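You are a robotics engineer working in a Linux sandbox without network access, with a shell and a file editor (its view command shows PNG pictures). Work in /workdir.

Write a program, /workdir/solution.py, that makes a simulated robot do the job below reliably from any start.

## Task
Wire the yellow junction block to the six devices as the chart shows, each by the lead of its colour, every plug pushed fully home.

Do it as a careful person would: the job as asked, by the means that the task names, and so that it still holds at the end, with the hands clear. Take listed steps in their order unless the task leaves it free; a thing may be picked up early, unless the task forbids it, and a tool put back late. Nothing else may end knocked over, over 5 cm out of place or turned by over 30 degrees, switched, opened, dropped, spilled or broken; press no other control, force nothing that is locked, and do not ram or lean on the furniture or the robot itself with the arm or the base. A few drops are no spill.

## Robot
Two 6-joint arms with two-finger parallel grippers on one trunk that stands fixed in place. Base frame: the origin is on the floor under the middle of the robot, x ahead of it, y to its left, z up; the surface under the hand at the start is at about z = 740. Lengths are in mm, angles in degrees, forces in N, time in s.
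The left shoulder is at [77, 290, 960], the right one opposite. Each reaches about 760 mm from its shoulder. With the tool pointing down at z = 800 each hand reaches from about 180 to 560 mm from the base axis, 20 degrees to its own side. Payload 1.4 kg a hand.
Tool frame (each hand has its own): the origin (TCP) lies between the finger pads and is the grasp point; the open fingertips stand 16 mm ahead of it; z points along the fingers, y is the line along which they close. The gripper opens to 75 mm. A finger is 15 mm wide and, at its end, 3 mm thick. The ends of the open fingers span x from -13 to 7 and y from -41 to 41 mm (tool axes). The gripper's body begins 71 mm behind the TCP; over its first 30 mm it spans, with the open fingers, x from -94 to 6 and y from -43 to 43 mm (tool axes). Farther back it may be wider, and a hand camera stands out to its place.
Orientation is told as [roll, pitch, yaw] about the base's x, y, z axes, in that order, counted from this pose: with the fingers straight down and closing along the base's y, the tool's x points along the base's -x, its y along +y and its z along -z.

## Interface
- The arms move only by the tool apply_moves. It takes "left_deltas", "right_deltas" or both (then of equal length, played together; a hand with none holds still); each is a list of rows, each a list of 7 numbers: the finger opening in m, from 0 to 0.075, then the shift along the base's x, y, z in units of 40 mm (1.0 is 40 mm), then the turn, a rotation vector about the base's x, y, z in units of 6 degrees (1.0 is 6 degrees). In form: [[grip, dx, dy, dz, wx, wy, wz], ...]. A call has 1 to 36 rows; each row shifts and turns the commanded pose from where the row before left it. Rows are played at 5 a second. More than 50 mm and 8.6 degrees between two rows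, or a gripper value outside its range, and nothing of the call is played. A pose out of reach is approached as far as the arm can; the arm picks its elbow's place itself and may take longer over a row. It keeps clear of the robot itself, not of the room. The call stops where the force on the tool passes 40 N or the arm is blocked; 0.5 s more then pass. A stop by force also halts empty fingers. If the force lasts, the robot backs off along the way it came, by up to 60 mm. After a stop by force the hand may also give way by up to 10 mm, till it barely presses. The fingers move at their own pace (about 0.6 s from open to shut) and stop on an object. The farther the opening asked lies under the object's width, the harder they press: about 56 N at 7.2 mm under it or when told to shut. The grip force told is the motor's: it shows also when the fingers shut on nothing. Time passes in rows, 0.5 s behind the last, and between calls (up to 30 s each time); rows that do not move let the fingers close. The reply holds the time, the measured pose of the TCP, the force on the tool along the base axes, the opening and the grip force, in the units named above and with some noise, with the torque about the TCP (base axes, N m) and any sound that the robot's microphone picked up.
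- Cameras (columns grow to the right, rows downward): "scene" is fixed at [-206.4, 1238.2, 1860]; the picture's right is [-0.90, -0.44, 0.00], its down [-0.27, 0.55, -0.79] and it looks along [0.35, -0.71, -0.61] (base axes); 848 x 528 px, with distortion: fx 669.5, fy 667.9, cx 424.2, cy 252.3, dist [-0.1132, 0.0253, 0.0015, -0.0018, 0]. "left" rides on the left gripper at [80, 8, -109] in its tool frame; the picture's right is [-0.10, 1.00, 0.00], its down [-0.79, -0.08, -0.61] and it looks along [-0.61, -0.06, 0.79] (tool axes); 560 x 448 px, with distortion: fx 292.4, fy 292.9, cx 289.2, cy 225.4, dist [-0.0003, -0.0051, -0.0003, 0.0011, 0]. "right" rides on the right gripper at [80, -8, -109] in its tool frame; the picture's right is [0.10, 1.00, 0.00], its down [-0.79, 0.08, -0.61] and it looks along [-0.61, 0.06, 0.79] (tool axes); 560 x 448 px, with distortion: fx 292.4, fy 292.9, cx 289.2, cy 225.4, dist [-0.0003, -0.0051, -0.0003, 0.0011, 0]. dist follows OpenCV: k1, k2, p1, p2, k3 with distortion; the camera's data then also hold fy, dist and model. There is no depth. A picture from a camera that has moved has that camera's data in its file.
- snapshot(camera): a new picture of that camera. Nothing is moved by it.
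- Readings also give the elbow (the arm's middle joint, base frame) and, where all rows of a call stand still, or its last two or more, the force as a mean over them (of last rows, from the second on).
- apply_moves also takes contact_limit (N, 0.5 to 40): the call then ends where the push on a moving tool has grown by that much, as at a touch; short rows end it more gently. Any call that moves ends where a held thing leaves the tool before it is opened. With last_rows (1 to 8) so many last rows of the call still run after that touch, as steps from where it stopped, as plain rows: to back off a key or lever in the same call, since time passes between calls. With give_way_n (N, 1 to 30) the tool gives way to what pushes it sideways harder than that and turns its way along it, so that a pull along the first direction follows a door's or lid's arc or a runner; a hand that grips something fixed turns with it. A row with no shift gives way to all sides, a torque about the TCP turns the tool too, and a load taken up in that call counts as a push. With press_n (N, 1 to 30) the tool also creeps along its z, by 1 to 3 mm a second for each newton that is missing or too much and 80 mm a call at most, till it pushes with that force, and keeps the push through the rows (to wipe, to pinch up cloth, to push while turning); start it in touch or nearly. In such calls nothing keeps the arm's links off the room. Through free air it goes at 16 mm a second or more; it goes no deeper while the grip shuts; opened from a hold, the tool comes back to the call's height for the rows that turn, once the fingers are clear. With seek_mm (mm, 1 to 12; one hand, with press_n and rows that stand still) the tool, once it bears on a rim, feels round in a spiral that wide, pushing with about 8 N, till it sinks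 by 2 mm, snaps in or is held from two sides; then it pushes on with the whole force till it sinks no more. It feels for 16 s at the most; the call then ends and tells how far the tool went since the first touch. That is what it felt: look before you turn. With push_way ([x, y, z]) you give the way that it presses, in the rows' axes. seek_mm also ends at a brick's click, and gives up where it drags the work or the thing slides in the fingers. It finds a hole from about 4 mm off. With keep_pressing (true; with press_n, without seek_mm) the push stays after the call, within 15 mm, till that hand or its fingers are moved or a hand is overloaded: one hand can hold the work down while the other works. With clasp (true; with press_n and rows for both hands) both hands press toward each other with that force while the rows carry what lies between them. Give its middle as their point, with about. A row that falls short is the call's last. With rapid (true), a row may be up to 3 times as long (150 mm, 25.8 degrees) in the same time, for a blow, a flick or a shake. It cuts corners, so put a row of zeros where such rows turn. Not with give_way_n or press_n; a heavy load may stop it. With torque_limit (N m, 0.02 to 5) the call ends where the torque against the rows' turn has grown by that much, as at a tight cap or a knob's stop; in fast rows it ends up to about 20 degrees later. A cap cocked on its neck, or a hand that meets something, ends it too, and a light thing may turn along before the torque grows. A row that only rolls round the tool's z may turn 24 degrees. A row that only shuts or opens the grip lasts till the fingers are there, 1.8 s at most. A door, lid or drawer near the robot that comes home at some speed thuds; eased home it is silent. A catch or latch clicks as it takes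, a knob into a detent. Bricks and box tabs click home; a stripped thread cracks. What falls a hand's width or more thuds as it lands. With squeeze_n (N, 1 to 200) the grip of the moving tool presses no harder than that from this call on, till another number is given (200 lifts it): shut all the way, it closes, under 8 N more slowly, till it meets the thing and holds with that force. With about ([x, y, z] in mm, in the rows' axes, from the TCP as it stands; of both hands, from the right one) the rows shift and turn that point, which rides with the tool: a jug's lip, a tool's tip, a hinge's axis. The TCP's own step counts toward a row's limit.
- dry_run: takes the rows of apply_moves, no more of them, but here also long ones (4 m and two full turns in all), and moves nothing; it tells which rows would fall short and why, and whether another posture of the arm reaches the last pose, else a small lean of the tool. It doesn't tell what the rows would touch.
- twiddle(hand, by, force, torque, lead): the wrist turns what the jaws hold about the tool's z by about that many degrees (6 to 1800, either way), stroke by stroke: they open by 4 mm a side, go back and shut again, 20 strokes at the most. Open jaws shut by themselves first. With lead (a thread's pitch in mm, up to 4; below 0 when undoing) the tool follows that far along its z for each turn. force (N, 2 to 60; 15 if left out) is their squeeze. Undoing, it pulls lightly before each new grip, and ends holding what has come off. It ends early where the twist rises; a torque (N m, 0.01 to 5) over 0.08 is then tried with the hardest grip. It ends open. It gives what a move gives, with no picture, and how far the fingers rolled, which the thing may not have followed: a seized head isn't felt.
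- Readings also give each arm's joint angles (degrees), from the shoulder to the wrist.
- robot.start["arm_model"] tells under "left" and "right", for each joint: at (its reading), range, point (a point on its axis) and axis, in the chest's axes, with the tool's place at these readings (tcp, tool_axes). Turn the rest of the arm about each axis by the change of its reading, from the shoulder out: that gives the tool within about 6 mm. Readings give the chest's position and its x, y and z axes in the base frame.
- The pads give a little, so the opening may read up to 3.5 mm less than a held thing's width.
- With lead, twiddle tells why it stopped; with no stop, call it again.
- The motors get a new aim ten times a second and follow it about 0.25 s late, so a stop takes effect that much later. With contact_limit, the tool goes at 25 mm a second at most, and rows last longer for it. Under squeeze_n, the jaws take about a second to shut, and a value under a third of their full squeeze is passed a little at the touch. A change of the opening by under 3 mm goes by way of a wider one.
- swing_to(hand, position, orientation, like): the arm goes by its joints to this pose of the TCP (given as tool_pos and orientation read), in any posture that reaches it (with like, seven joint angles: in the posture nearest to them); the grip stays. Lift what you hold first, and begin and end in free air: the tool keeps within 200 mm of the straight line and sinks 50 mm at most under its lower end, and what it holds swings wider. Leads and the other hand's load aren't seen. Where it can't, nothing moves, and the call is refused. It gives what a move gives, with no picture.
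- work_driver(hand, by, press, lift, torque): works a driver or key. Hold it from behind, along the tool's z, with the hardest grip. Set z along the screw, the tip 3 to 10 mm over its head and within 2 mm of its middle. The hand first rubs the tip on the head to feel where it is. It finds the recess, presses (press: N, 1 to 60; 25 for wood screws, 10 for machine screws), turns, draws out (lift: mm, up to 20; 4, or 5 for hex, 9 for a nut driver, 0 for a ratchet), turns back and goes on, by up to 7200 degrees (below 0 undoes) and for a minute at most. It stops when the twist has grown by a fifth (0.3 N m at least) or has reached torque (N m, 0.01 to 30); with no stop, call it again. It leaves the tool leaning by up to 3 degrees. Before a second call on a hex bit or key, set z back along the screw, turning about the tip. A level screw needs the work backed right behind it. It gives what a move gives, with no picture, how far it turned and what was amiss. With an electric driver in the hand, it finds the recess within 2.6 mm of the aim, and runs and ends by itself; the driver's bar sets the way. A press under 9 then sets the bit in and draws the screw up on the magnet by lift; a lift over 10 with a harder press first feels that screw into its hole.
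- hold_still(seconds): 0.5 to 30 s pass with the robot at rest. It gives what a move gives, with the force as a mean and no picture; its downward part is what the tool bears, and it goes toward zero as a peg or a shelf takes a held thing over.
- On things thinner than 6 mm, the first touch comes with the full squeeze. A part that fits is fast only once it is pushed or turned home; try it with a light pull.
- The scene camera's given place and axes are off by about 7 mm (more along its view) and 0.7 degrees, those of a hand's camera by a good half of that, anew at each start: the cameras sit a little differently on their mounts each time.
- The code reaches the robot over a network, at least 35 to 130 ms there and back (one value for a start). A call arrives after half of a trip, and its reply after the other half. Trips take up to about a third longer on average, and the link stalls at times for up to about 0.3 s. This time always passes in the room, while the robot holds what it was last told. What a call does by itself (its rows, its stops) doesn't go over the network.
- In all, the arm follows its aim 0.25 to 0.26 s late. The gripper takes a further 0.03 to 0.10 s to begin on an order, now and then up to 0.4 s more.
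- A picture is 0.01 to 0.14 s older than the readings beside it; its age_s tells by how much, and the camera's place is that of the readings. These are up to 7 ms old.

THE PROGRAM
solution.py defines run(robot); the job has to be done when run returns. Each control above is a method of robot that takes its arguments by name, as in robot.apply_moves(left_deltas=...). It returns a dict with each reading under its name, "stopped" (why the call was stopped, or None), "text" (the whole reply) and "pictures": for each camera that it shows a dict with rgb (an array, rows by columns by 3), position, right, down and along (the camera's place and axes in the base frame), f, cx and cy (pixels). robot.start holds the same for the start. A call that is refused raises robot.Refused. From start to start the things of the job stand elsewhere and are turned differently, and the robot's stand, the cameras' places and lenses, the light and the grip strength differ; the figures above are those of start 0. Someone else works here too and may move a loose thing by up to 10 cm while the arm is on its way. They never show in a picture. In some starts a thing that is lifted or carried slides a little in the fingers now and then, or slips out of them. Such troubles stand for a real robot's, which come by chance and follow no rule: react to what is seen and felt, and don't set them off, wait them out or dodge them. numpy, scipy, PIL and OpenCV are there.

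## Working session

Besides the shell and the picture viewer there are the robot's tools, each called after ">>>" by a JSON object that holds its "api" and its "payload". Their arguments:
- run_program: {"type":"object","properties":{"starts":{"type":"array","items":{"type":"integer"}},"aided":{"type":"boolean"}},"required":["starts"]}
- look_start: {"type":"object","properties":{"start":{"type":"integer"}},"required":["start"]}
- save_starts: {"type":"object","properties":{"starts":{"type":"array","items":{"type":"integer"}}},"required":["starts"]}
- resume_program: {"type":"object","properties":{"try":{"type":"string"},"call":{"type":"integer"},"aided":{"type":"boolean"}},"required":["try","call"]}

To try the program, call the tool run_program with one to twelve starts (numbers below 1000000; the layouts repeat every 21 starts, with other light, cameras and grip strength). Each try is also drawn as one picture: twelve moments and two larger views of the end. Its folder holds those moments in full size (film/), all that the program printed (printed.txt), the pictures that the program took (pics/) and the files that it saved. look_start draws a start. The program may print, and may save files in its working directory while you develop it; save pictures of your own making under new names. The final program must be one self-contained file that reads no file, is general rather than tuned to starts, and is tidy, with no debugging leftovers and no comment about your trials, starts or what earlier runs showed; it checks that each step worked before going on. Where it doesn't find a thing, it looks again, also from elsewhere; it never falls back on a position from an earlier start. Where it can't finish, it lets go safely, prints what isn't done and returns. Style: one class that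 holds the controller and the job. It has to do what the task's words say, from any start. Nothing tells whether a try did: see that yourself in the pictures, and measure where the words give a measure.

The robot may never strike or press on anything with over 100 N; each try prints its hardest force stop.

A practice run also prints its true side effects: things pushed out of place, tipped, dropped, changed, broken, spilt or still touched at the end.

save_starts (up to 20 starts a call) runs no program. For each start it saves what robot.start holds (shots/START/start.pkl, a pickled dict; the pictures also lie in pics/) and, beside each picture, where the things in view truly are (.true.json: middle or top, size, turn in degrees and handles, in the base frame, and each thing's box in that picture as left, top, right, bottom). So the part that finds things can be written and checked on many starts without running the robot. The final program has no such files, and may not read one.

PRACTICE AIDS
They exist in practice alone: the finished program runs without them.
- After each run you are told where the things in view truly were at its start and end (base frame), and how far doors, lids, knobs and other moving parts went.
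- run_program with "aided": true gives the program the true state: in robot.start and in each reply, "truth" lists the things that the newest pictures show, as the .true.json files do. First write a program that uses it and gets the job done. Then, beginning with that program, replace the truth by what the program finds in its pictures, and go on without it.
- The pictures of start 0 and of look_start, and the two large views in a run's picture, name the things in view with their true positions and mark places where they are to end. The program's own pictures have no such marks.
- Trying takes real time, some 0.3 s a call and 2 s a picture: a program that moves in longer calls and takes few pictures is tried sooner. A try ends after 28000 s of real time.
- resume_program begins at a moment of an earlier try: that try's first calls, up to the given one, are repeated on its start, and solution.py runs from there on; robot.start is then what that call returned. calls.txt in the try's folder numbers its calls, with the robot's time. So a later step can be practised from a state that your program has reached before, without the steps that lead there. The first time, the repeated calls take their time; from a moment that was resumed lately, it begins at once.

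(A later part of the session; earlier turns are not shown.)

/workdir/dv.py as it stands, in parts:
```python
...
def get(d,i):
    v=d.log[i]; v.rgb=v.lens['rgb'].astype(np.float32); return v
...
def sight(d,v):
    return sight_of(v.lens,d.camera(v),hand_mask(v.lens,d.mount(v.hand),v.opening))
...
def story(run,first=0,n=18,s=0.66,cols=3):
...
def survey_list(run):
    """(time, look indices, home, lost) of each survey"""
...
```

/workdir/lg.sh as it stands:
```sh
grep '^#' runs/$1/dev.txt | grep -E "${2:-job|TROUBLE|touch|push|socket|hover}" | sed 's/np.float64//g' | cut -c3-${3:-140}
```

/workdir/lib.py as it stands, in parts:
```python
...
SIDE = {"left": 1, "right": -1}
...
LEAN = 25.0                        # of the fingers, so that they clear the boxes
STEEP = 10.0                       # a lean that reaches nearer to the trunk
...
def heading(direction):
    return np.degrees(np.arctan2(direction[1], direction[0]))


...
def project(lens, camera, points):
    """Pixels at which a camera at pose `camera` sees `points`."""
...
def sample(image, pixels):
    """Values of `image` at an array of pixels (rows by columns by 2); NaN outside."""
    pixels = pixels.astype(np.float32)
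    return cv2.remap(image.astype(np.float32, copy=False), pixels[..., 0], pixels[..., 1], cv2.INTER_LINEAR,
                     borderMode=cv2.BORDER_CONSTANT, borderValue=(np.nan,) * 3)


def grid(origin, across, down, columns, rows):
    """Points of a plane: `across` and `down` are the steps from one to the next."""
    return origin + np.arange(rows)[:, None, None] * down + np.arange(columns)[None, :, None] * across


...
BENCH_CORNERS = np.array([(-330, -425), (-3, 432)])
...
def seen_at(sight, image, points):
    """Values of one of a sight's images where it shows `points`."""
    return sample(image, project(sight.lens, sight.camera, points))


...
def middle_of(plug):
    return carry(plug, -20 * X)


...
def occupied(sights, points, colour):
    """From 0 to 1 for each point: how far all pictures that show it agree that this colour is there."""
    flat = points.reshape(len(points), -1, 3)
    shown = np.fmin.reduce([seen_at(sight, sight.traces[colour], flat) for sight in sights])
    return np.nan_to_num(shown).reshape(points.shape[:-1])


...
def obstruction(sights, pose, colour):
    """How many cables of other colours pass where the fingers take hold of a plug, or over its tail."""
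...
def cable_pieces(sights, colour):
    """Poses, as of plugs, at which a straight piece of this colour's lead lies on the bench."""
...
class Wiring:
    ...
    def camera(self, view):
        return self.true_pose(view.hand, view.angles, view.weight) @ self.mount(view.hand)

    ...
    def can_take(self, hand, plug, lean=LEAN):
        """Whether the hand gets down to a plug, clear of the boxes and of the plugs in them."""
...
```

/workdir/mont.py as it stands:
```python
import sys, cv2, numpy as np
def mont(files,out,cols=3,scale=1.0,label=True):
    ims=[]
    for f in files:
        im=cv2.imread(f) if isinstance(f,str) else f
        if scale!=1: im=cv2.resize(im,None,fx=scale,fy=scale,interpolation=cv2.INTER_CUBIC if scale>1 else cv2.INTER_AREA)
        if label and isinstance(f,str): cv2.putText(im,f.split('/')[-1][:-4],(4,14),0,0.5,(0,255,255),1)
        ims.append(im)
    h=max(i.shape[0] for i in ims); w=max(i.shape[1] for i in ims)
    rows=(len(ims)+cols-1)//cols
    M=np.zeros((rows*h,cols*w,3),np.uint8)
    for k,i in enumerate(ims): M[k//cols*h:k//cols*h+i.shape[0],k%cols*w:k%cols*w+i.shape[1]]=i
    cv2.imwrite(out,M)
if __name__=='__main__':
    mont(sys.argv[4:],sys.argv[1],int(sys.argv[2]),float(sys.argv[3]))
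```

```bash
cd /workdir && sh lg.sh 020_start173 'plugs|job' 2000 | sed -E "s/.*(\('grey'[^)]*\)).*(\('grey'[^)]*\)).*/\1 \2/; t; s/.*(\('grey'[^)]*\)).*/\1/" | cut -c1-130; cat dv.py | head -80; ls runs/020_start173/pics | tail -5
```

```text
('grey', [-61.0, -110.0], 20, 0.98, 0.0) ('grey', [-88.0, -31.0], 20, 0.98, 0.0)
78.2 == job plug purple [-150.  388.] l 3 0.5 [-90. 221.]
('grey', [-60.0, -110.0], 20, 0.98, 0.0) ('grey', [-87.0, -31.0], 20, 0.98, 0.64)
175.1 == job plug purple [-85. 194.] l 8 -4.8 None
('grey', [-88.0, -31.0], 20, 0.98, 0.61) ('grey', [-60.0, -110.0], 20, 0.98, 0.0)
227.6 == job plug black [-126.  112.] r 4 0.6 [ -90. -347.]
('grey', [-61.0, -109.0], 20, 0.98, 0.17) ('grey', [-89.0, -29.0], 20, 0.98, 0.5)
313.6 == job from_socket black [-20. -57.] r 10 -2.8 [-110.  -86.]
('grey', [-88.0, -31.0], 21, 0.98, 0.5) ('grey', [-60.0, -110.0], 17, 0.97, 0.11)
406.7 == job plug black [-112. -116.] r 4 -4.9 None
('grey', [-55.0, 11.0], 21, 0.97, 0.21)
453.2 == job plug orange [-128.   77.] l 1 0.4 [-90. 347.]
('grey', [-54.0, 12.0], 22, 0.97, 0.47)
572.9 == job plug orange [-84. 326.] l 11 -5.1 None
('grey', [-54.0, 12.0], 22, 0.96, 0.53)
616.2 == job plug yellow [-121. -201.] r 5 0.7 [-130. -335.]
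('grey', [-54.0, 12.0], 22, 0.97, 0.5)
672.2 == job plug yellow [-100. -359.] r 5 1.8 [ -90. -215.]
('grey', [-54.0, 12.0], 22, 0.96, 0.52)
763.7 == job plug yellow [ -90. -207.] r 7 -5.0 None
('grey', [-55.0, 12.0], 22, 0.96, 0.47)
806.8 == job plug green [-144. -388.] r 2 1.2 [-90. 139.]
('grey', [-55.0, 11.0], 24, 0.8, 2.88)
896.5 == job plug green [-88. 134.] l 6 -5.0 None
('grey', [-56.0, 12.0], 24, 0.76, 2.77)
('grey', [-55.0, 14.0], 23, 0.88, 1.67) ('grey', [-23.0, -104.0], 128, 0.86, 2.36)
965.5 == job from_socket purple [-20. -19.] r 3 10.0 None
('grey', [-55.0, 11.0], 24, 0.82, 2.89)
('grey', [-56.0, 14.0], 23, 0.9, 1.65) ('grey', [-22.0, -104.0], 128, 0.85, 2.27)
import sys
exec(open('/workdir/lib.py').read())
from mont import mont
def off(run,name='log.pkl'):
    st=pickle.load(open(f'/workdir/runs/{run}/{name}','rb'))
    d=Dev.__new__(Dev); d.out=sys.stdout; d.__dict__.update(st)
    return d
def get(d,i):
    v=d.log[i]; v.rgb=v.lens['rgb'].astype(np.float32); return v
def upimg(v,lab=None,box=None,s=1,gamma=0.7):
    im=(np.clip((v.lens['rgb'][::-1,::-1,::-1]/255.)**gamma*1.1,0,1)*255).astype(np.uint8)
    if box: im=im[box[1]:box[3],box[0]:box[2]]
    im=cv2.resize(im,None,fx=s,fy=s,interpolation=cv2.INTER_CUBIC)
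    if lab is not None: cv2.putText(im,str(lab),(4,18),0,0.6,(0,255,255),2)
    return im
def sight(d,v):
    return sight_of(v.lens,d.camera(v),hand_mask(v.lens,d.mount(v.hand),v.opening))
def draw(S,plugs,s=1.0,box=None,lab=None,gamma=.7):
    im=(np.clip((S.lens['rgb'][...,::-1]/255.)**gamma*1.1,0,1)*255).astype(np.uint8)
    H,W=im.shape[:2]
    im=cv2.resize(im,None,fx=s,fy=s,interpolation=cv2.INTER_CUBIC); txt=[]
    def cont(m,c):
        m=cv2.resize(m.astype(np.float32),None,fx=s,fy=s)>.5
        cv2.drawContours(im,cv2.findContours(m.astype(np.uint8),cv2.RETR_LIST,cv2.CHAIN_APPROX_NONE)[0],-1,c,1)
    cont(S.hidden,(255,255,0))
    for p in plugs:
        pose=getattr(p,'pose',p)
        c,m=silhouette(SimpleNamespace(eye=S.camera[:3,3],focal=S.lens['f'],rays=S.rays.reshape(-1,3)),pose)
        cont(m.reshape(H,W),(255,255,255)); cont(c.reshape(H,W),(0,0,255))
        if hasattr(p,'match'): txt.append((f'{p.colour[:3]}{p.match:.2f}',project(S.lens,S.camera,pose[:3,3])))
    im=np.ascontiguousarray(im[::-1,::-1])
    for t,q in txt: cv2.putText(im,t,(int((W-q[0])*s)-20,int((H-q[1])*s)-12),0,.4,(0,255,255),1)
    if box: im=np.ascontiguousarray(im[int(box[1]*s):int(box[3]*s),int(box[0]*s):int(box[2]*s)])
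    if lab is not None: cv2.putText(im,str(lab),(4,18),0,0.5,(0,255,255),1)
    return im
def mosaic(d,views,s=0.6,z=7.,lab=None):
    pts=grid(np.array([20,480,z]),-Y/s,-X/s,int(920*s),int(320*s)); acc=0; ws=1e-9
    for v in views:
        v.rgb=v.lens['rgb'].astype(np.float32); cam=d.camera(v); px=project(v.lens,cam,pts)
        im=sample(v.rgb,px); m=sample((~hand_mask(v.lens,d.mount(v.hand),v.opening)).astype(np.float32),px)
        ok=np.nan_to_num(m)>.99; im=np.nan_to_num(im); im=im/np.median(im[ok],axis=0)*(105,125,150)
        w=ok*np.exp(-np.abs(pts[...,1]-cam[1,3])/6.)
        w=w/1e-30*1e-30; acc=acc+im*w[...,None]; ws=ws*0+ws+w if np.ndim(ws) else w+1e-300
    im=np.ascontiguousarray(np.clip(acc/ws[...,None],0,255).astype(np.uint8)[...,::-1])
    if lab: cv2.putText(im,lab,(4,im.shape[0]-6),0,0.5,(0,255,255),1)
    return im
def story(run,first=0,n=18,s=0.66,cols=3):
    import re
    d=off(run); L=open(f'/workdir/runs/{run}/dev.txt').read().split('\n'); looks=[]; ims=[]
    for l in L:
        if l.startswith('LOOK'): looks.append(int(l.split()[1]))
        if '== job' in l or '== end' in l:
            sv=[d.log[i] for i in looks[-4:] if d.log[i].opening>70 and d.camera(d.log[i])[2,3]>220][-4:]
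            if len(ims)<first or len(ims)>=first+n: ims.append(None); continue
            ims.append(mosaic(d,sv,s,lab=f'{len(ims)} '+l[2:].replace('== job','').replace("'",'')[:56]))
    mont([i for i in ims if i is not None],'tmp/a.png',cols)
def surveys(run):
    d=off(run); looks=[]; out=[]
    for l in open(f'/workdir/runs/{run}/dev.txt'):
        if l.startswith('LOOK'): looks.append(int(l.split()[1]))
        if '== job' in l or '== end' in l:
            out.append(([i for i in looks[-4:] if d.log[i].opening>70 and d.camera(d.log[i])[2,3]>220][-4:],l[2:].strip()))
    return d,out
def grasps(run):
    """(d, list of dicts) for each take_plug: survey looks, hover look, socket look, pushes"""
    d=off(run); out=[]; looks=[]; cur=None
    for l in open(f'/workdir/runs/{run}/dev.txt'):
        l=l.replace('np.float64','')
        if l.startswith('LOOK'):
            i=int(l.split()[1]); looks.append(i)
            if cur is not None and d.log[i].opening<70: cur['looks'].append(i)
        elif '== job' in l:
            w=l.split(); xy=l[l.index('[')+1:l.index(']')].split()
            cur=dict(run=run,t=float(w[1]),kind=w[4],colour=w[5],xy=np.array(xy,float),survey=looks[-4:],looks=[],push=[],height=None); out.append(cur)
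        elif l.startswith('#') and ' push ' in l:
            w=l.split(); cur['push'].append(('True' in l,float(w[-3]),float(w[-1])))
        elif l.startswith('#') and ' touch ' in l: cur['height']=float(l.split()[-1])
    return d,out
def tiles(picks,s=0.6,cols=3):
    ims=[]
521_right.png
523_left.json
523_left.png
524_right.json
524_right.png
```

View /workdir/runs/020_start173/film.png

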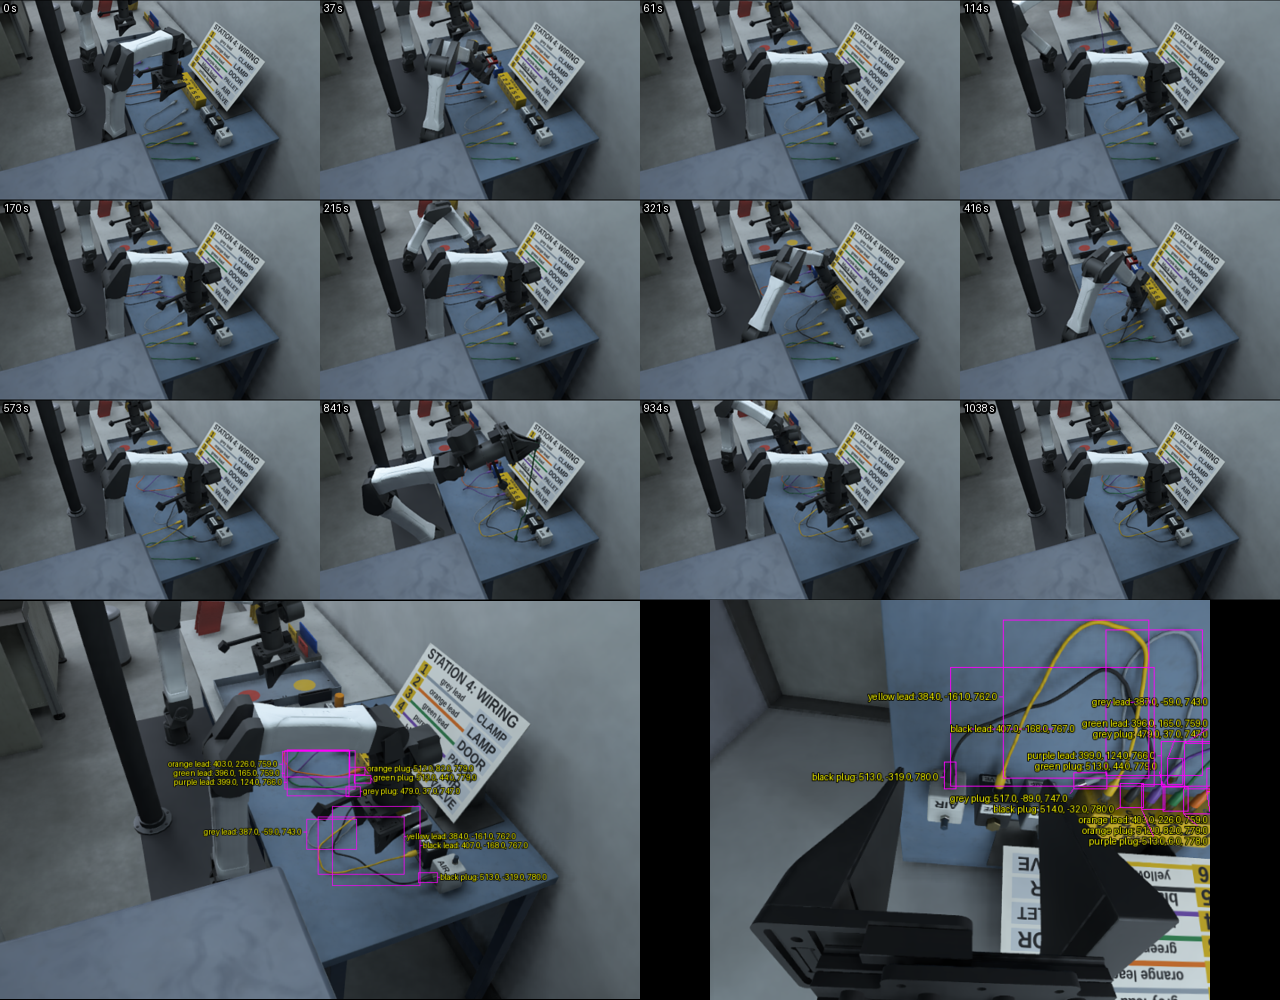

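```bash
cd /workdir && sed -n 80,140p dv.py; cat > t22.py <<'EOF'
from dv import *
story('020_start173',0,15,0.62,3)
EOF
python3 t22.py
```

```text
    ims=[]
    for run,times in picks:
        d=off(run); looks=[]; ev=[]
        for l in open(f'/workdir/runs/{run}/dev.txt'):
            if l.startswith('LOOK'): looks.append(int(l.split()[1]))
            if l.startswith('#') and ' plugs ' in l: ev.append([float(l.split()[1]),looks[-4:],''])
            if '== job' in l: ev[-1][2]=l.replace('np.float64','').split('== job')[1].strip()
        for t in times:
            e=min(ev,key=lambda e:abs(e[0]-t))
            ims.append(mosaic(d,[d.log[i] for i in e[1] if d.log[i].opening>70],s,lab=f'{run[9:]} {e[0]:.0f} {e[2][:50]}'))
    mont(ims,'tmp/a.png',cols)
def broken(run):
    """a run without log.pkl: calibration from cal.pkl, views from pics"""
    import json,glob
    d=off(run,'cal.pkl'); files=sorted(glob.glob(f'/workdir/runs/{run}/pics/*.png'),key=lambda f:int(f.split('/')[-1].split('_')[0])); files=[f for f in files if not f.split('/')[-1].startswith('000_')]
    ops=[]; w={'l':75,'r':75}
    for l in open(f'/workdir/runs/{run}/dev.txt'):
        if l.startswith('  t '): w[l.split()[2]]=float(l.split(' w ')[1].split()[0])
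        if l.startswith('LOOK'): ops.append(w[l.split()[2][0]])
    log=[]
    for f,op in zip(files,ops):
        j=json.load(open(f[:-3]+'json')); hand='left' if 'left' in f else 'right'
        j['rgb']=cv2.imread(f)[...,::-1].copy()
        given=frame(Rotation.from_matrix(np.stack([j['right'],j['down'],j['along']],1)).as_matrix(),j['position']); arm=d.arms[hand]
        goal=given@inverse(arm.mount)
        bearing=-SIDE[hand]*heading(goal[:3,3]-arm.model.points[0]); twist=bearing+SIDE[hand]*heading(np.cross(goal[:3,1],Z))
        ang=backward(arm.model,goal,np.r_[bearing,USUAL_POSTURE[1:5],twist])
        log.append(SimpleNamespace(hand=hand,lens=j,rgb=None,angles=ang,weight=hand_weight(arm.model,ang),opening=op,sockets={}))
    d.log=log
    return d
_off=off
def off(run,name='log.pkl'):
    import os
    if name=='log.pkl' and not os.path.exists(f'/workdir/runs/{run}/log.pkl'): return broken(run)
    d=_off(run,name)
    if name=='log.pkl' and d.log and 'rgb' not in d.log[0].lens:
        import glob
        files=[f for f in sorted(glob.glob(f'/workdir/runs/{run}/pics/*.png'),key=lambda f:int(f.split('/')[-1].split('_')[0])) if not f.split('/')[-1].startswith('000_')]
        for v,f in zip(d.log,files): v.lens['rgb']=cv2.imread(f)[...,::-1].copy()
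    return d
def survey_list(run):
    """(time, look indices, home, lost) of each survey"""
    d=off(run); looks=[]; out=[]
    for l in open(f'/workdir/runs/{run}/dev.txt'):
        if l.startswith('LOOK'): looks.append(int(l.split()[1]))
        elif l.startswith('#'):
            if ' plugs ' in l:
                tail=l[l.rindex('] [')+2:]; home=eval(tail[:tail.index(']')+1]); lost=eval(tail.split('lost')[1].split('doubt')[0].replace('np.int64',''))
                out.append((float(l.split()[1]),[i for i in looks if i<len(d.log) and d.log[i].opening>70][-10:],home,lost))
            looks=[]
    return d,out
```

View /workdir/tmp/a.png

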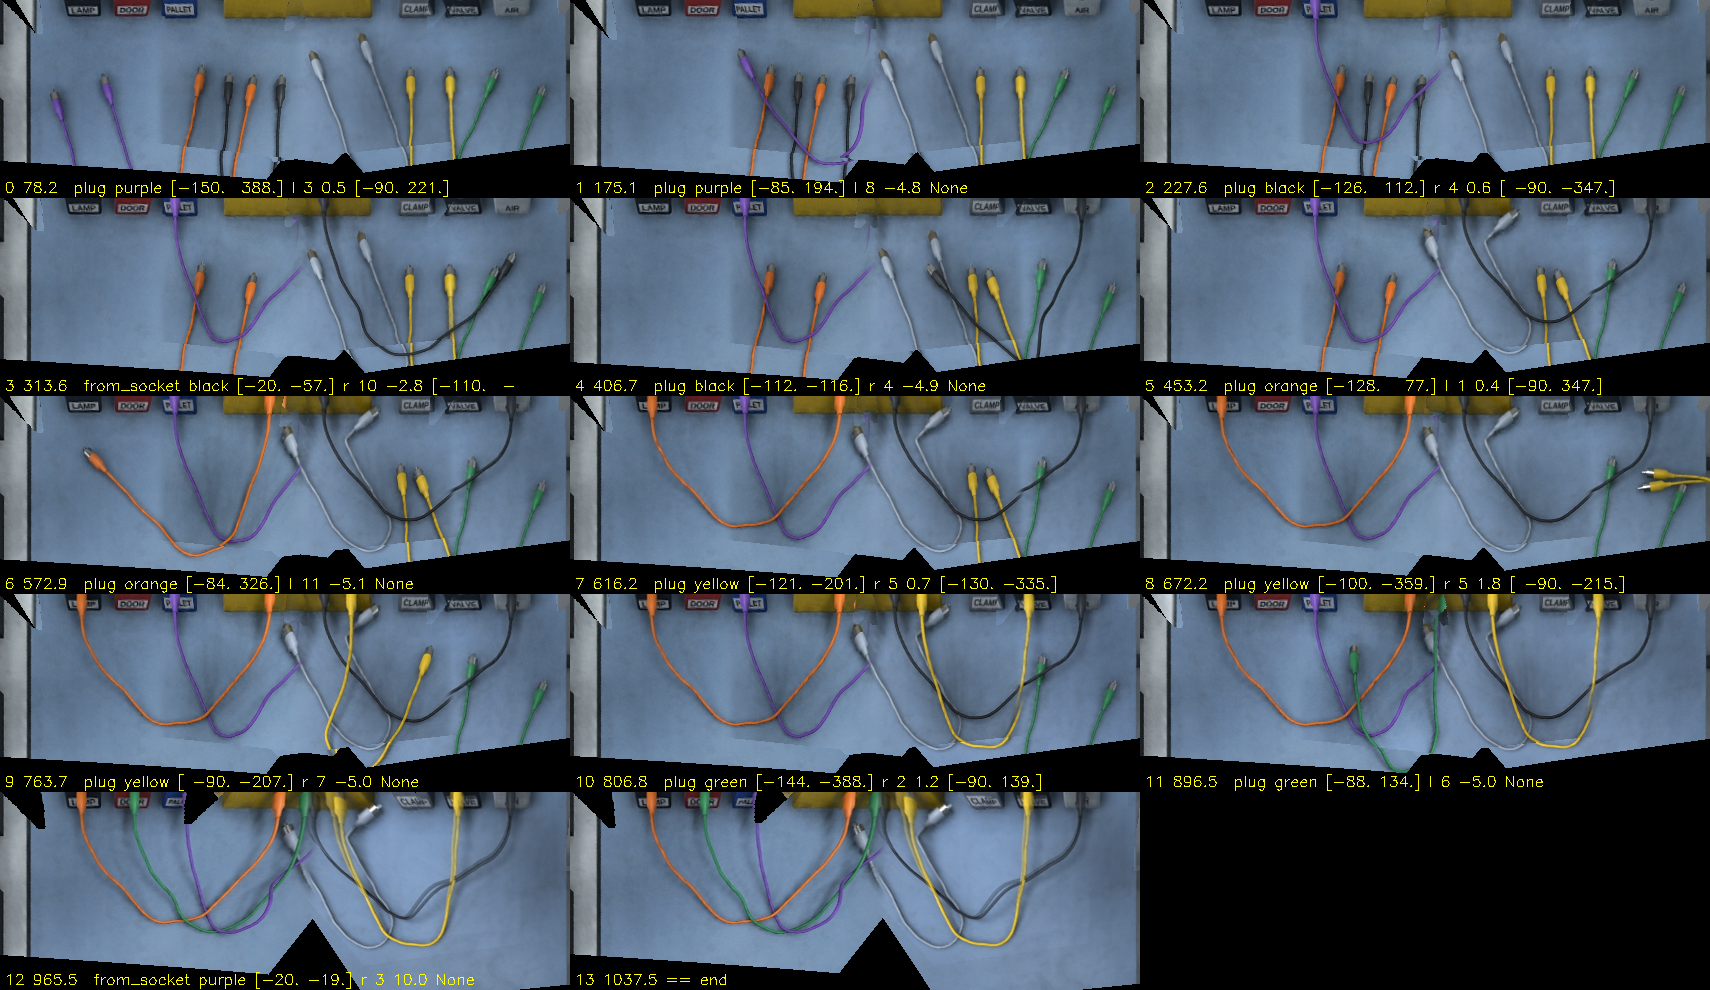

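```bash
cd /workdir && cat > t22.py <<'EOF'
from dv import *
d,sv=survey_list('020_start173')
t,looks,home,lost=sv[-1]; print(t,looks,home)
d.sights=[sight(d,get(d,i)) for i in looks]; d.home=set(home)
for p in cable_pieces(d.sights,'grey'):
    print(middle_of(p)[:2].round(),round(heading(p[:3,0])),[(h[0],l) for h in SIDE for l in (LEAN,STEEP) if d.can_take(h,p,l)], round(obstruction(d.sights,p,'grey'),2))
points = grid(np.array([-240.0, BENCH_CORNERS[0, 1], 3]), 2 * Y, 2 * X, 440, 105)
ims=[]
for s in d.sights:
    sh=seen_at(s,s.traces['grey'],points); im=np.where(np.isnan(sh),0.3,sh)
    ims.append(cv2.cvtColor((im[::-1,::-1]*255).astype(np.uint8),cv2.COLOR_GRAY2BGR))
sh=occupied(d.sights,points,'grey'); ims.append(cv2.cvtColor((sh[::-1,::-1]*255).astype(np.uint8),cv2.COLOR_GRAY2BGR))
mont(ims,'tmp/a.png',3)
EOF
python3 t22.py
```

```text
1037.5 [106, 107, 108, 109, 110, 111, 112, 113, 114, 115] [1, 2, 3, 4, 5, 6, 7, 8, 10, 11]
```

View /workdir/tmp/a.png

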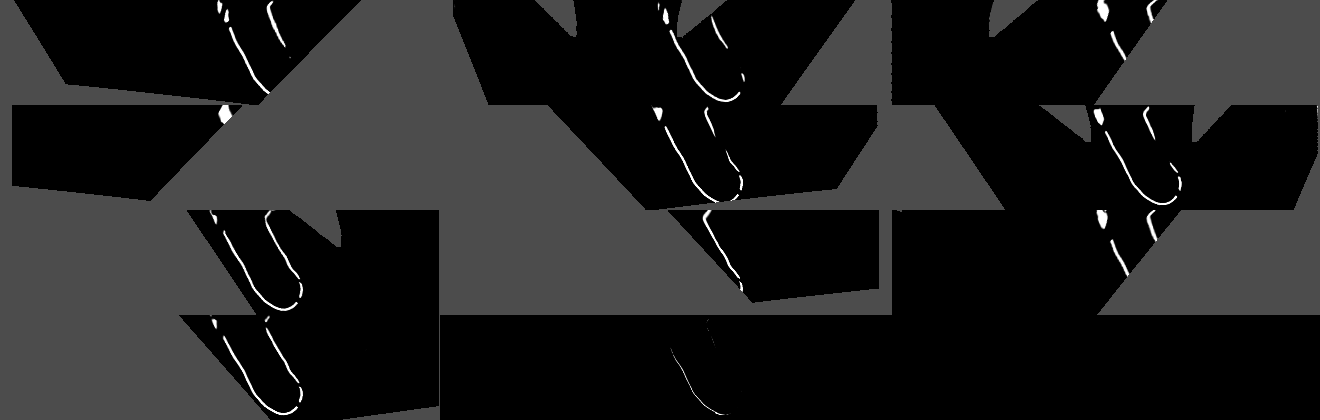

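```bash
cd /workdir && ls runs/020_start182 runs/020_start182/film | head -40; sh lg.sh 020_start182 'plugs' 2000 | tail -9 | sed -E 's/plugs \[.*\] \[/[/' | cut -c1-120; sed -n '/^# 1572.6 == job/,/^# 1611/p' runs/020_start182/dev.txt | cut -c1-200
```

```text
runs/020_start182:
cal.pkl
calls.txt
dev.txt
film
film.png
log.pkl
pics
printed.txt
solution.py

runs/020_start182/film:
00_0s.png
01_38s.png
02_86s.png
03_154s.png
04_243s.png
05_389s.png
06_585s.png
07_932s.png
08_1094s.png
09_1279s.png
10_1577s.png
11_1780s.png
1241.8 [0, 1, 2, 3, 4, 5, 6, 7, 8, 9, 11] lost set() doubt {0, 1, 2, 3, 6, 8, 9, 11}
1294.9 [0, 1, 2, 3, 4, 5, 6, 7, 8, 9, 10, 11] lost set() doubt {0, 1, 2, 3, 6, 8, 9, 11}
1343.4 [0, 1, 2, 3, 4, 5, 6, 7, 8, 9, 10, 11] lost set() doubt {0, 1, 2, 3, 6, 9, 11}
1387.8 [0, 1, 2, 3, 4, 5, 6, 7, 8, 9, 10, 11] lost set() doubt {0, 1, 2, 3, 9, 11}
1433.3 [0, 1, 2, 3, 4, 5, 6, 7, 8, 9, 10, 11] lost set() doubt {0, 1, 2, 3, 11}
1475.2 [0, 1, 2, 3, 4, 5, 6, 7, 8, 9, 10, 11] lost set() doubt {1, 2, 3, 11}
1572.6 [0, 1, 3, 4, 5, 6, 7, 8, 9, 10, 11] lost set() doubt {1, 2, 3, 11}
1701.1 [0, 1, 3, 4, 5, 6, 7, 8, 9, 10, 11] lost set() doubt {1, 2, 3, 11}
1741.5 [0, 1, 2, 3, 4, 5, 6, 7, 8, 9, 10, 11] lost set() doubt {1, 3, 11}
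# 1572.6 == job plug green [-95. -44.] r 2 -3.8 None
  t 1577.2 r n 16 {} tcp [-99.4 -39.8  96.2] lag [-0.2 -0.9 -1.5] F [0.0, 1.2, 1.0] w 26.3 0.1 
LOOK 152 right 
# 1577.2 tilt 18.0
  t 1579.5 r n 6 {} tcp [-107.1  -46.1   38.8] lag [ 0.1 -0.1 -1.1] F [0.5, 0.2, 1.6] w 26.3 0.0 
  t 1582.0 r n 11 {'contact_limit': 7} tcp [-106.3  -46.3   19. ] lag [0. 0. 0.] F [-0.1, 0.7, 2.1] w 26.5 0.2 stopped in row 10 (right hand): the force on the tool changed by as much as was asked; th
# 1582.0 touch height 1.7
  t 1583.0 r n 1 {} tcp [-106.1  -45.9   19. ] lag [-0.2 -0.4  0. ] F [-1.0, -0.6, 0.7] w 12.8 55.4 
# 1583.0 width 12.8
  t 1589.2 r n 9 {'contact_limit': 10} tcp [-88.   19.2  79. ] lag [ 0.1 -0.3  0.2] F [0.3, -0.4, 1.9] w 12.8 56.5 
  t 1590.3 r n 3 {} tcp [-78.8  19.   42.6] lag [ 1.  -0.1 -0.4] F [-1.8, -1.8, 0.4] w 12.8 56.3 
  t 1591.7 r n 4 {} tcp [-62.3  19.9  42.9] lag [ 0.5 -0.9 -0.8] F [-1.9, -1.9, -0.1] w 12.8 55.9 
LOOK 153 right 
# 1591.7 socket 2 [[-0.5, -5.8]]
  t 1593.5 r n 5 {} tcp [-41.6  19.4  37. ] lag [ 0.8 -0.9  0.2] F [-1.2, -2.2, 0.0] w 12.8 55.5 
  t 1594.7 r n 3 {} tcp [-34.3  18.1  34.2] lag [6.2 0.1 3. ] F [-5.3, -1.4, 1.6] w 12.8 55.4 
  t 1597.3 r n 10 {} tcp [-28.7  15.3  36.7] lag [50.8  6.5 44.1] F [-19.5, -1.2, -0.3] w 12.8 55.9 
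  t 1599.5 r n 8 {} tcp [-44.6  15.2  27.6] lag [ 1.2 -0.2  0.6] F [1.2, 1.1, 0.7] w 12.8 56.1 
# 1599.5 push [18.5 33. ] False  deep -0.8 pulled -17.0
  t 1600.7 r n 3 {} tcp [-51.5  13.2  24.5] lag [ 0.2 -0.  -0.5] F [0.5, 1.1, 0.2] w 12.8 56.3 
# 1600.7 pull 6 -24.1 False
  t 1601.7 r n 2 {} tcp [-59.7  17.7  34.9] lag [1.8 0.7 2.4] F [1.5, 2.3, -1.7] w 12.8 56.2 
  t 1603.3 r n 5 {} tcp [-42.2  19.5  40.1] lag [ 1.3 -1.  -0.4] F [-1.6, -1.7, 0.9] w 12.8 56.6 
  t 1604.5 r n 3 {} tcp [-41.6  18.8  40.1] lag [ 1.1 -1.1 -0.7] F [-1.7, -1.1, 1.0] w 12.8 56.8 
  t 1605.7 r n 3 {} tcp [-34.3  17.7  36.3] lag [ 6.6 -0.1  3.1] F [-4.3, -1.6, 0.1] w 12.8 56.0 
  t 1608.3 r n 10 {} tcp [-28.6  14.8  38.5] lag [51.   6.2 44.5] F [-17.2, 1.0, -1.3] w 12.8 55.8 
  t 1610.5 r n 8 {} tcp [-43.5  13.7  29.8] lag [0.5 0.7 0.7] F [0.4, 0.9, -0.5] w 12.8 56.2 
# 1610.5 push [18.5 35.6] False  deep -0.7 pulled -16.0
  t 1617.3 r n 31 {} tcp [-28.9  14.2  38.2] lag [51.3  6.8 44.9] F [-15.6, 1.9, -0.7] w 12.8 55.7 
  t 1619.5 r n 8 {} tcp [-42.9  14.3  31. ] lag [-0.1  0.1 -0.6] F [-1.6, -1.3, 0.4] w 12.8 55.8 
# 1619.5 push [18.5 35.6] False rock deep -1.0 pulled -15.4
  t 1620.8 r n 3 {} tcp [-51.1  12.9  26.8] lag [-0.2  0.3 -0.3] F [0.1, 0.4, -0.2] w 12.8 56.1 
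# 1620.8 pull 6 -23.8 False
  t 1621.7 r n 2 {} tcp [-59.4  17.7  38.3] lag [1.6 0.7 1.6] F [2.5, 2.3, -1.1] w 12.8 55.7 
  t 1623.3 r n 5 {} tcp [-41.5  19.4  36.4] lag [ 0.7 -0.9 -1.7] F [-1.1, -1.9, 0.6] w 12.8 56.0 
  t 1624.5 r n 3 {} tcp [-41.2  18.2  34.2] lag [ 0.5 -0.3 -0.6] F [-2.6, -0.9, 0.4] w 12.8 55.7 
  t 1625.7 r n 3 {} tcp [-34.3  17.4  31.1] lag [6.3 0.2 2.4] F [-5.4, -1.5, 0.5] w 12.8 55.9 
  t 1628.3 r n 10 {} tcp [-28.7  14.5  33.3] lag [51.   6.7 44. ] F [-19.9, 0.7, 2.8] w 12.8 55.8 
  t 1630.6 r n 8 {} tcp [-43.3  14.4  25.2] lag [ 0.1  0.  -0.8] F [-2.0, -1.8, 0.2] w 12.8 56.0 
# 1630.6 push [18.5 30.6] False  deep -0.8 pulled -15.8
  t 1637.4 r n 31 {} tcp [-28.7  14.   32.8] lag [50.9  7.2 44.6] F [-15.6, 2.6, -0.6] w 12.8 56.0 
  t 1639.6 r n 8 {} tcp [-43.5  14.4  24.8] lag [ 0.3  0.  -0.3] F [-0.8, -1.4, 0.8] w 12.8 55.8 
# 1639.6 push [18.5 30.6] False rock deep -0.8 pulled -16.0
  t 1640.8 r n 3 {} tcp [-51.5  13.   21.7] lag [ 0.2  0.2 -0.2] F [-0.7, -0.8, 0.5] w 12.8 55.8 
# 1640.8 pull 6 -24.2 False
  t 1641.9 r n 2 {} tcp [-59.5  17.2  33.6] lag [1.6 1.3 1.2] F [3.1, 4.5, -1.9] w 12.8 55.6 
  t 1643.5 r n 5 {} tcp [-41.7  21.8  38.2] lag [ 0.8 -0.8 -1. ] F [-1.4, -1.3, 0.8] w 12.8 55.5 
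  t 1644.7 r n 3 {} tcp [-41.8  21.1  36.6] lag [ 1.2 -0.7 -0.1] F [-1.1, -1.6, 0.9] w 12.8 56.3 
  t 1645.9 r n 3 {} tcp [-34.1  20.3  34.4] lag [ 6.2 -0.1  2. ] F [-5.8, -1.6, -0.1] w 12.8 55.8 
  t 1648.5 r n 10 {} tcp [-29.2  17.5  36.1] lag [51.5  6.2 44. ] F [-20.0, -2.6, 0.1] w 12.8 55.4 
  t 1650.8 r n 8 {} tcp [-43.6  17.4  28.5] lag [ 0.4 -0.3 -1. ] F [-0.9, -1.0, 0.7] w 12.8 56.0 
# 1650.8 push [21. 33.] False  deep -1.3 pulled -16.0
  t 1657.6 r n 31 {} tcp [-28.9  16.6  35.6] lag [51.2  7.1 44.6] F [-15.3, 2.3, 0.7] w 12.8 55.6 
  t 1659.8 r n 8 {} tcp [-43.8  17.4  28.7] lag [ 0.7 -0.3 -1.2] F [-2.0, -1.9, 0.7] w 12.8 55.7 
# 1659.8 push [21. 33.] False rock deep -1.1 pulled -16.3
  t 1661.0 r n 3 {} tcp [-52.1  14.7  24.3] lag [ 0.8  1.  -0.2] F [0.0, -0.5, -1.2] w 12.8 55.8 
# 1661.0 pull 6 -24.8 False
  t 1662.0 r n 2 {} tcp [-59.5  20.5  36. ] lag [1.6 0.5 1.4] F [1.3, 1.1, -2.6] w 12.8 55.8 
  t 1663.6 r n 5 {} tcp [-41.8  16.   37.7] lag [ 0.9 -0.1 -0.5] F [-1.5, -1.1, 0.9] w 12.8 56.0 
  t 1664.8 r n 3 {} tcp [-34.7  15.9  35.1] lag [ 6.6 -0.1  2. ] F [-1.7, 0.4, 1.0] w 12.8 55.9 
  t 1667.4 r n 10 {} tcp [-28.9  12.7  37. ] lag [51.   6.6 43.9] F [-18.1, 1.4, 1.3] w 12.8 55.7 
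  t 1669.6 r n 8 {} tcp [-43.3  13.1  29.2] lag [-0.1 -0.5 -1. ] F [-2.0, -0.4, -0.4] w 12.8 56.1 
# 1669.6 push [16. 33.] False  deep -1.0 pulled -15.8
  t 1676.5 r n 31 {} tcp [-29.1  12.5  36.4] lag [51.2  6.8 44.5] F [-16.4, 2.0, -0.6] w 12.8 56.0 
  t 1678.7 r n 8 {} tcp [-44.5  12.6  28.5] lag [ 1.1 -0.  -0.3] F [-0.2, -0.6, -0.8] w 12.8 56.2 
# 1678.7 push [16. 33.] False rock deep -1.3 pulled -17.0
  t 1679.9 r n 3 {} tcp [-52.7  11.1  24.6] lag [ 1.4 -0.5 -0.5] F [2.9, 3.4, -1.5] w 12.8 56.3 
# 1679.9 pull 6 -25.4 False
  t 1680.9 r n 2 {} tcp [-59.9  15.4  35.9] lag [2.  0.5 1.5] F [0.4, -0.6, -0.8] w 12.8 56.3 
  t 1683.8 r n 4 {'contact_limit': 10} tcp [-88.7  20.   80.2] lag [ 0.9 -0.  -1. ] F [-0.4, -1.5, 0.1] w 12.8 56.1 
  t 1685.2 r n 4 {} tcp [-89.5  19.9  30.6] lag [ 0.7  0.1 -1.2] F [0.6, -0.7, 0.7] w 12.8 56.5 
  t 1687.0 r n 5 {'contact_limit': 7} tcp [-88.   19.8  17.6] lag [0. 0. 0.] F [0.8, -0.5, -0.2] w 12.8 55.7 stopped in row 5 (right hand): the force on the tool changed by as much as was asked; the c
  t 1688.0 r n 1 {} tcp [-88.4  18.7  17.8] lag [ 0.4  1.1 -0.1] F [-0.6, 0.7, 1.0] w 26.6 0.1 
  t 1689.6 r n 5 {} tcp [-119.4   19.5  117.4] lag [ 3.4 -0.4  2.7] F [0.7, 0.8, -2.4] w 26.6 0.1 
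# 1689.6 TROUBLE the green plug did not go in
  t 1690.4 r n 1 {} tcp [-119.3   19.5  117.2] lag [ 3.3 -0.4  2.9] F [0.6, -0.3, -1.2] w 26.6 0.1 
  t 1691.6 r n 3 {} tcp [-148.8   20.1  145.1] lag [ 2.3 -0.5  1.5] F [1.3, 2.1, -0.9] w 26.6 0.1 
  t 1693.6 l n 9 {} tcp [-191.6  139.1  173.4] lag [0. 0. 0.] F [-0.7, 0.3, -0.1] w 75.1 0.0  left hand out of reach, approached as far as the arm can: row 7 (row 7: the arm would meet the other arm; 
LOOK 154 left 
  t 1696.2 l n 9 {} tcp [-201.7  304.1  245. ] lag [-1.2 -0.3  0.2] F [-0.9, -0.3, -0.9] w 75.1 0.0 
  t 1698.4 r n 8 {} tcp [-191.1 -129.5  168.1] lag [ 1.1 -0.5  2. ] F [-1.6, -0.2, -0.1] w 74.7 0.0 
LOOK 155 right 
  t 1701.1 r n 10 {} tcp [-187.2 -335.8  244.6] lag [ 2.6 -0.2  0.7] F [-1.5, -0.5, -1.0] w 74.7 0.1 
LOOK 156 left 
LOOK 157 right 
# 1701.1 plugs [('green', [-84.0, 22.0], 3, 0.99, 0.0)] [0, 1, 3, 4, 5, 6, 7, 8, 9, 10, 11] lost set() doubt {1, 2, 3, 11}
# 1701.1 == job plug green [-84.  22.] l 2 -3.0 None
  t 1705.4 l n 15 {} tcp [-90.9  21.5  96. ] lag [ 0.8  0.  -1.2] F [0.0, -0.6, 0.3] w 26.3 0.1 
LOOK 158 left 
# 1705.4 tilt 0.0
  t 1707.0 l n 4 {} tcp [-89.8  20.8  39.5] lag [ 0.2  0.8 -1.8] F [0.1, -0.6, 0.5] w 26.3 0.1 
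  t 1708.2 l n 3 {} tcp [-89.4  21.   36.9] lag [-0.1  1.1 -0.5] F [0.2, 0.4, 1.1] w 26.3 0.0 
  t 1710.8 l n 10 {'contact_limit': 7} tcp [-89.9  20.5  17. ] lag [0. 0. 0.] F [1.0, -0.4, 1.3] w 26.3 0.0 stopped in row 10 (left hand): the force on the tool changed by as much as was asked; the co
# 1710.8 touch height -0.3
  t 1711.8 l n 1 {} tcp [-89.8  20.3  16.9] lag [-0.1  0.2  0.1] F [-0.5, 0.4, 1.3] w 13.3 55.6 
# 1711.8 width 13.3
  t 1715.5 l n 5 {'contact_limit': 10} tcp [-87.2  19.9  85.6] lag [ 0.9 -0.9  2. ] F [2.9, -2.5, -0.7] w 13.3 55.8 
  t 1716.7 l n 3 {} tcp [-76.1  19.9  50.2] lag [-0.1 -0.9  0.3] F [1.4, -1.7, 0.1] w 13.3 56.1 
  t 1718.1 l n 4 {} tcp [-60.6  20.6  50. ] lag [ 0.3 -1.6  0.6] F [-1.6, 0.9, -0.1] w 13.3 56.5 
LOOK 159 left 
# 1718.1 socket 2 [[0.5, -0.2]]
  t 1719.8 l n 5 {} tcp [-39.3  20.5  50.8] lag [ 0.  -1.   0.3] F [-2.5, 0.7, -0.7] w 13.3 56.2 
  t 1721.0 l n 3 {} tcp [-33.1  20.9  50.4] lag [ 6.6 -1.8  0.8] F [-5.3, 1.5, 2.2] w 13.3 55.2 
  t 1723.6 l n 10 {} tcp [-21.   22.   51.6] lag [ 61.9 -11.   34.4] F [-15.3, 1.4, -2.8] w 13.1 56.1  heard: snap
  t 1725.8 l n 8 {} tcp [-30.   18.6  49. ] lag [-20.2   7.1  -4.7] F [3.6, -0.3, 0.3] w 13.1 56.0 
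# 1725.8 push [19.5 38.6] True  deep 5.5 pulled -4.0
  t 1728.6 l n 11 {} tcp [-25.5  20.8  49.8] lag [ 5.2 -2.8  3.4] F [-0.2, -0.9, 1.7] w 13.1 56.0 
  t 1729.8 l n 1 {} tcp [-22.5  19.5  50.5] lag [ 2.1 -1.5  2.5] F [1.7, -1.0, -0.3] w 26.3 0.2 
  t 1731.2 l n 4 {} tcp [-39.3  20.9 116.7] lag [-0.6 -1.1  3.2] F [0.2, -0.9, -1.8] w 26.3 0.2 
  t 1733.6 l n 9 {} tcp [-190.2  130.9  167.8] lag [ 0.2 -0.9  2.2] F [0.5, -1.0, -0.3] w 74.9 0.1 
LOOK 160 left 
  t 1736.2 l n 9 {} tcp [-202.3  304.6  245. ] lag [-0.6 -0.8  0.2] F [-1.8, -0.6, -0.7] w 74.9 0.1 
  t 1738.8 r n 10 {} tcp [-190.9 -130.1  169.8] lag [0.9 0.  0.2] F [1.4, 1.1, 1.1] w 74.7 0.1 
LOOK 161 right 
  t 1741.5 r n 10 {} tcp [-185.6 -335.4  244.6] lag [ 1.  -0.7  0.7] F [-0.9, 0.0, -0.3] w 74.7 0.0 
LOOK 162 left 
LOOK 163 right 
# 1741.5 plugs [] [0, 1, 2, 3, 4, 5, 6, 7, 8, 9, 10, 11] lost set() doubt {1, 3, 11}
# 1741.5 == job from_socket purple [-20. -19.] r 3 10.0 None
  t 1745.9 r n 17 {} tcp [-37.1 -19.3  81.3] lag [ 1.2  0.3 -0.8] F [-1.8, -2.1, 0.3] w 25.9 0.1 
  t 1748.5 r n 10 {'contact_limit': 9} tcp [-26.9 -19.1  52.1] lag [ 1.1  0.1 -1.5] F [-0.8, -0.8, 0.3] w 25.9 0.1 
  t 1749.7 r n 3 {} tcp [-26.6 -19.2  50.4] lag [ 1.1  0.3 -0.9] F [-1.7, -1.3, 1.0] w 25.9 0.1 
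  t 1750.7 r n 1 {} tcp [-27.1 -19.6  49.7] lag [ 1.6  0.6 -0.1] F [-2.2, -1.6, -0.2] w 12.4 55.5 
# 1750.7 width 12.4
  t 1751.9 r n 3 {} tcp [-32.1 -18.   48.8] lag [-27.2  -8.9  -7.7] F [4.2, -1.2, -0.8] w 12.4 56.4 
# 1751.9 pull 6 -6.5 False
  t 1753.1 r n 3 {} tcp [-77.3 -32.   43.5] lag [-4.  -0.7 -3.1] F [-0.3, -1.1, 1.6] w 12.4 55.7  heard: pop
# 1753.1 pull 10 -54.5 True
  t 1754.3 r n 3 {} tcp [-57.1 -19.1  50. ] lag [1.3 0.1 0.7] F [3.2, 1.6, 0.4] w 12.4 55.7 
# 1754.3 TROUBLE tilt error -12.7
  t 1757.2 r n 6 {'contact_limit': 10} tcp [-84.  -19.1  89.2] lag [ 1.   0.1 -1.1] F [-4.7, -3.2, 0.0] w 12.4 56.2 
  t 1758.4 r n 3 {} tcp [-74.3 -19.   51.9] lag [ 1.3 -0.  -0.8] F [-3.2, -3.4, 0.5] w 12.4 56.1 
  t 1759.8 r n 4 {} tcp [-57.5 -18.4  51.9] lag [ 0.5 -0.6 -0.9] F [-3.1, -1.0, -0.9] w 12.4 55.9 
LOOK 164 right 
# 1759.8 socket 3 [[-1.0, 0.2]]
  t 1761.5 r n 5 {} tcp [-36.  -19.1  53. ] lag [-0.  -0.9 -0.9] F [-4.0, -2.1, -0.3] w 12.4 55.3 
  t 1762.7 r n 3 {} tcp [-35.7 -20.2  53.1] lag [-0.3 -0.5 -1.6] F [-1.5, -0.9, -1.1] w 12.4 55.6 
  t 1763.9 r n 3 {} tcp [-30.  -20.8  52.2] lag [ 7.2  0.2 -0.7] F [-6.5, -2.6, -0.9] w 12.4 56.1 
  t 1766.5 r n 10 {} tcp [-24.2 -23.4  51.9] lag [73.6  7.8 21.9] F [-8.2, 4.5, 2.2] w 12.4 56.2 
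  t 1768.8 r n 8 {} tcp [-46.9 -26.   51.2] lag [ 0.1  0.2 -0.4] F [2.4, 1.3, -0.2] w 12.4 55.9 
# 1768.8 push [-20.  39.] False  deep -1.2 pulled -25.2
  t 1770.0 r n 3 {} tcp [-59.6 -28.7  50.5] lag [1.1 0.9 1.5] F [-3.7, -2.5, -0.3] w 12.4 55.9 
# 1770.0 pull 6 -38.8 False
  t 1771.0 r n 2 {} tcp [-53.4 -20.   53.2] lag [ 0.4 -0.  -1.1] F [5.2, 3.4, -1.7] w 12.4 56.7 
  t 1772.5 r n 5 {} tcp [-36.7 -19.5  56. ] lag [ 0.6 -0.6 -1.4] F [-3.7, -2.1, -0.8] w 12.4 56.1 
  t 1773.8 r n 3 {} tcp [-37.  -20.   55.1] lag [ 1.1 -0.4 -1.5] F [-1.1, -0.8, 0.2] w 12.4 55.9 
  t 1775.0 r n 3 {} tcp [-29.4 -20.2  55.1] lag [ 6.7 -0.2 -1.6] F [-7.6, -3.5, 0.7] w 12.4 55.9 
  t 1777.5 r n 10 {} tcp [-20.5 -22.1  57.5] lag [70.1  6.8 18.1] F [-18.6, -1.0, 1.4] w 12.4 55.9 
  t 1779.8 r n 8 {} tcp [-30.2 -18.3  56.7] lag [-16.6  -7.2  -5.1] F [4.8, 2.7, 4.2] w 12.4 56.0 
# 1779.8 push [-20.   41.6] False  deep 2.7 pulled -7.5
```

```bash
cd /workdir && cat > t22.py <<'EOF'
from dv import *
d,sv=survey_list('020_start182')
ims=[]
for t,looks,home,lost in sv:
    if t<700 or 8 not in home: continue
    v=get(d,looks[-2]); cam=d.camera(v)
    pts=grid(np.array([10,375,40.]),-Y/2,-X/2,420,150)
    im=np.nan_to_num(sample(v.rgb,project(v.lens,cam,pts)))
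    im=np.ascontiguousarray((np.clip((im[...,::-1]/255)**.7*1.1,0,1)*255).astype(np.uint8))
    for x in (-15,-35): cv2.line(im,(0,int((10-x)*2)),(420,int((10-x)*2)),(255,255,0),1)
    cv2.putText(im,f'{t:.0f}',(4,140),0,.6,(0,255,255),2); ims.append(im)
mont(ims,'tmp/a.png',4)
EOF
python3 t22.py
```

```text
(no output)
```

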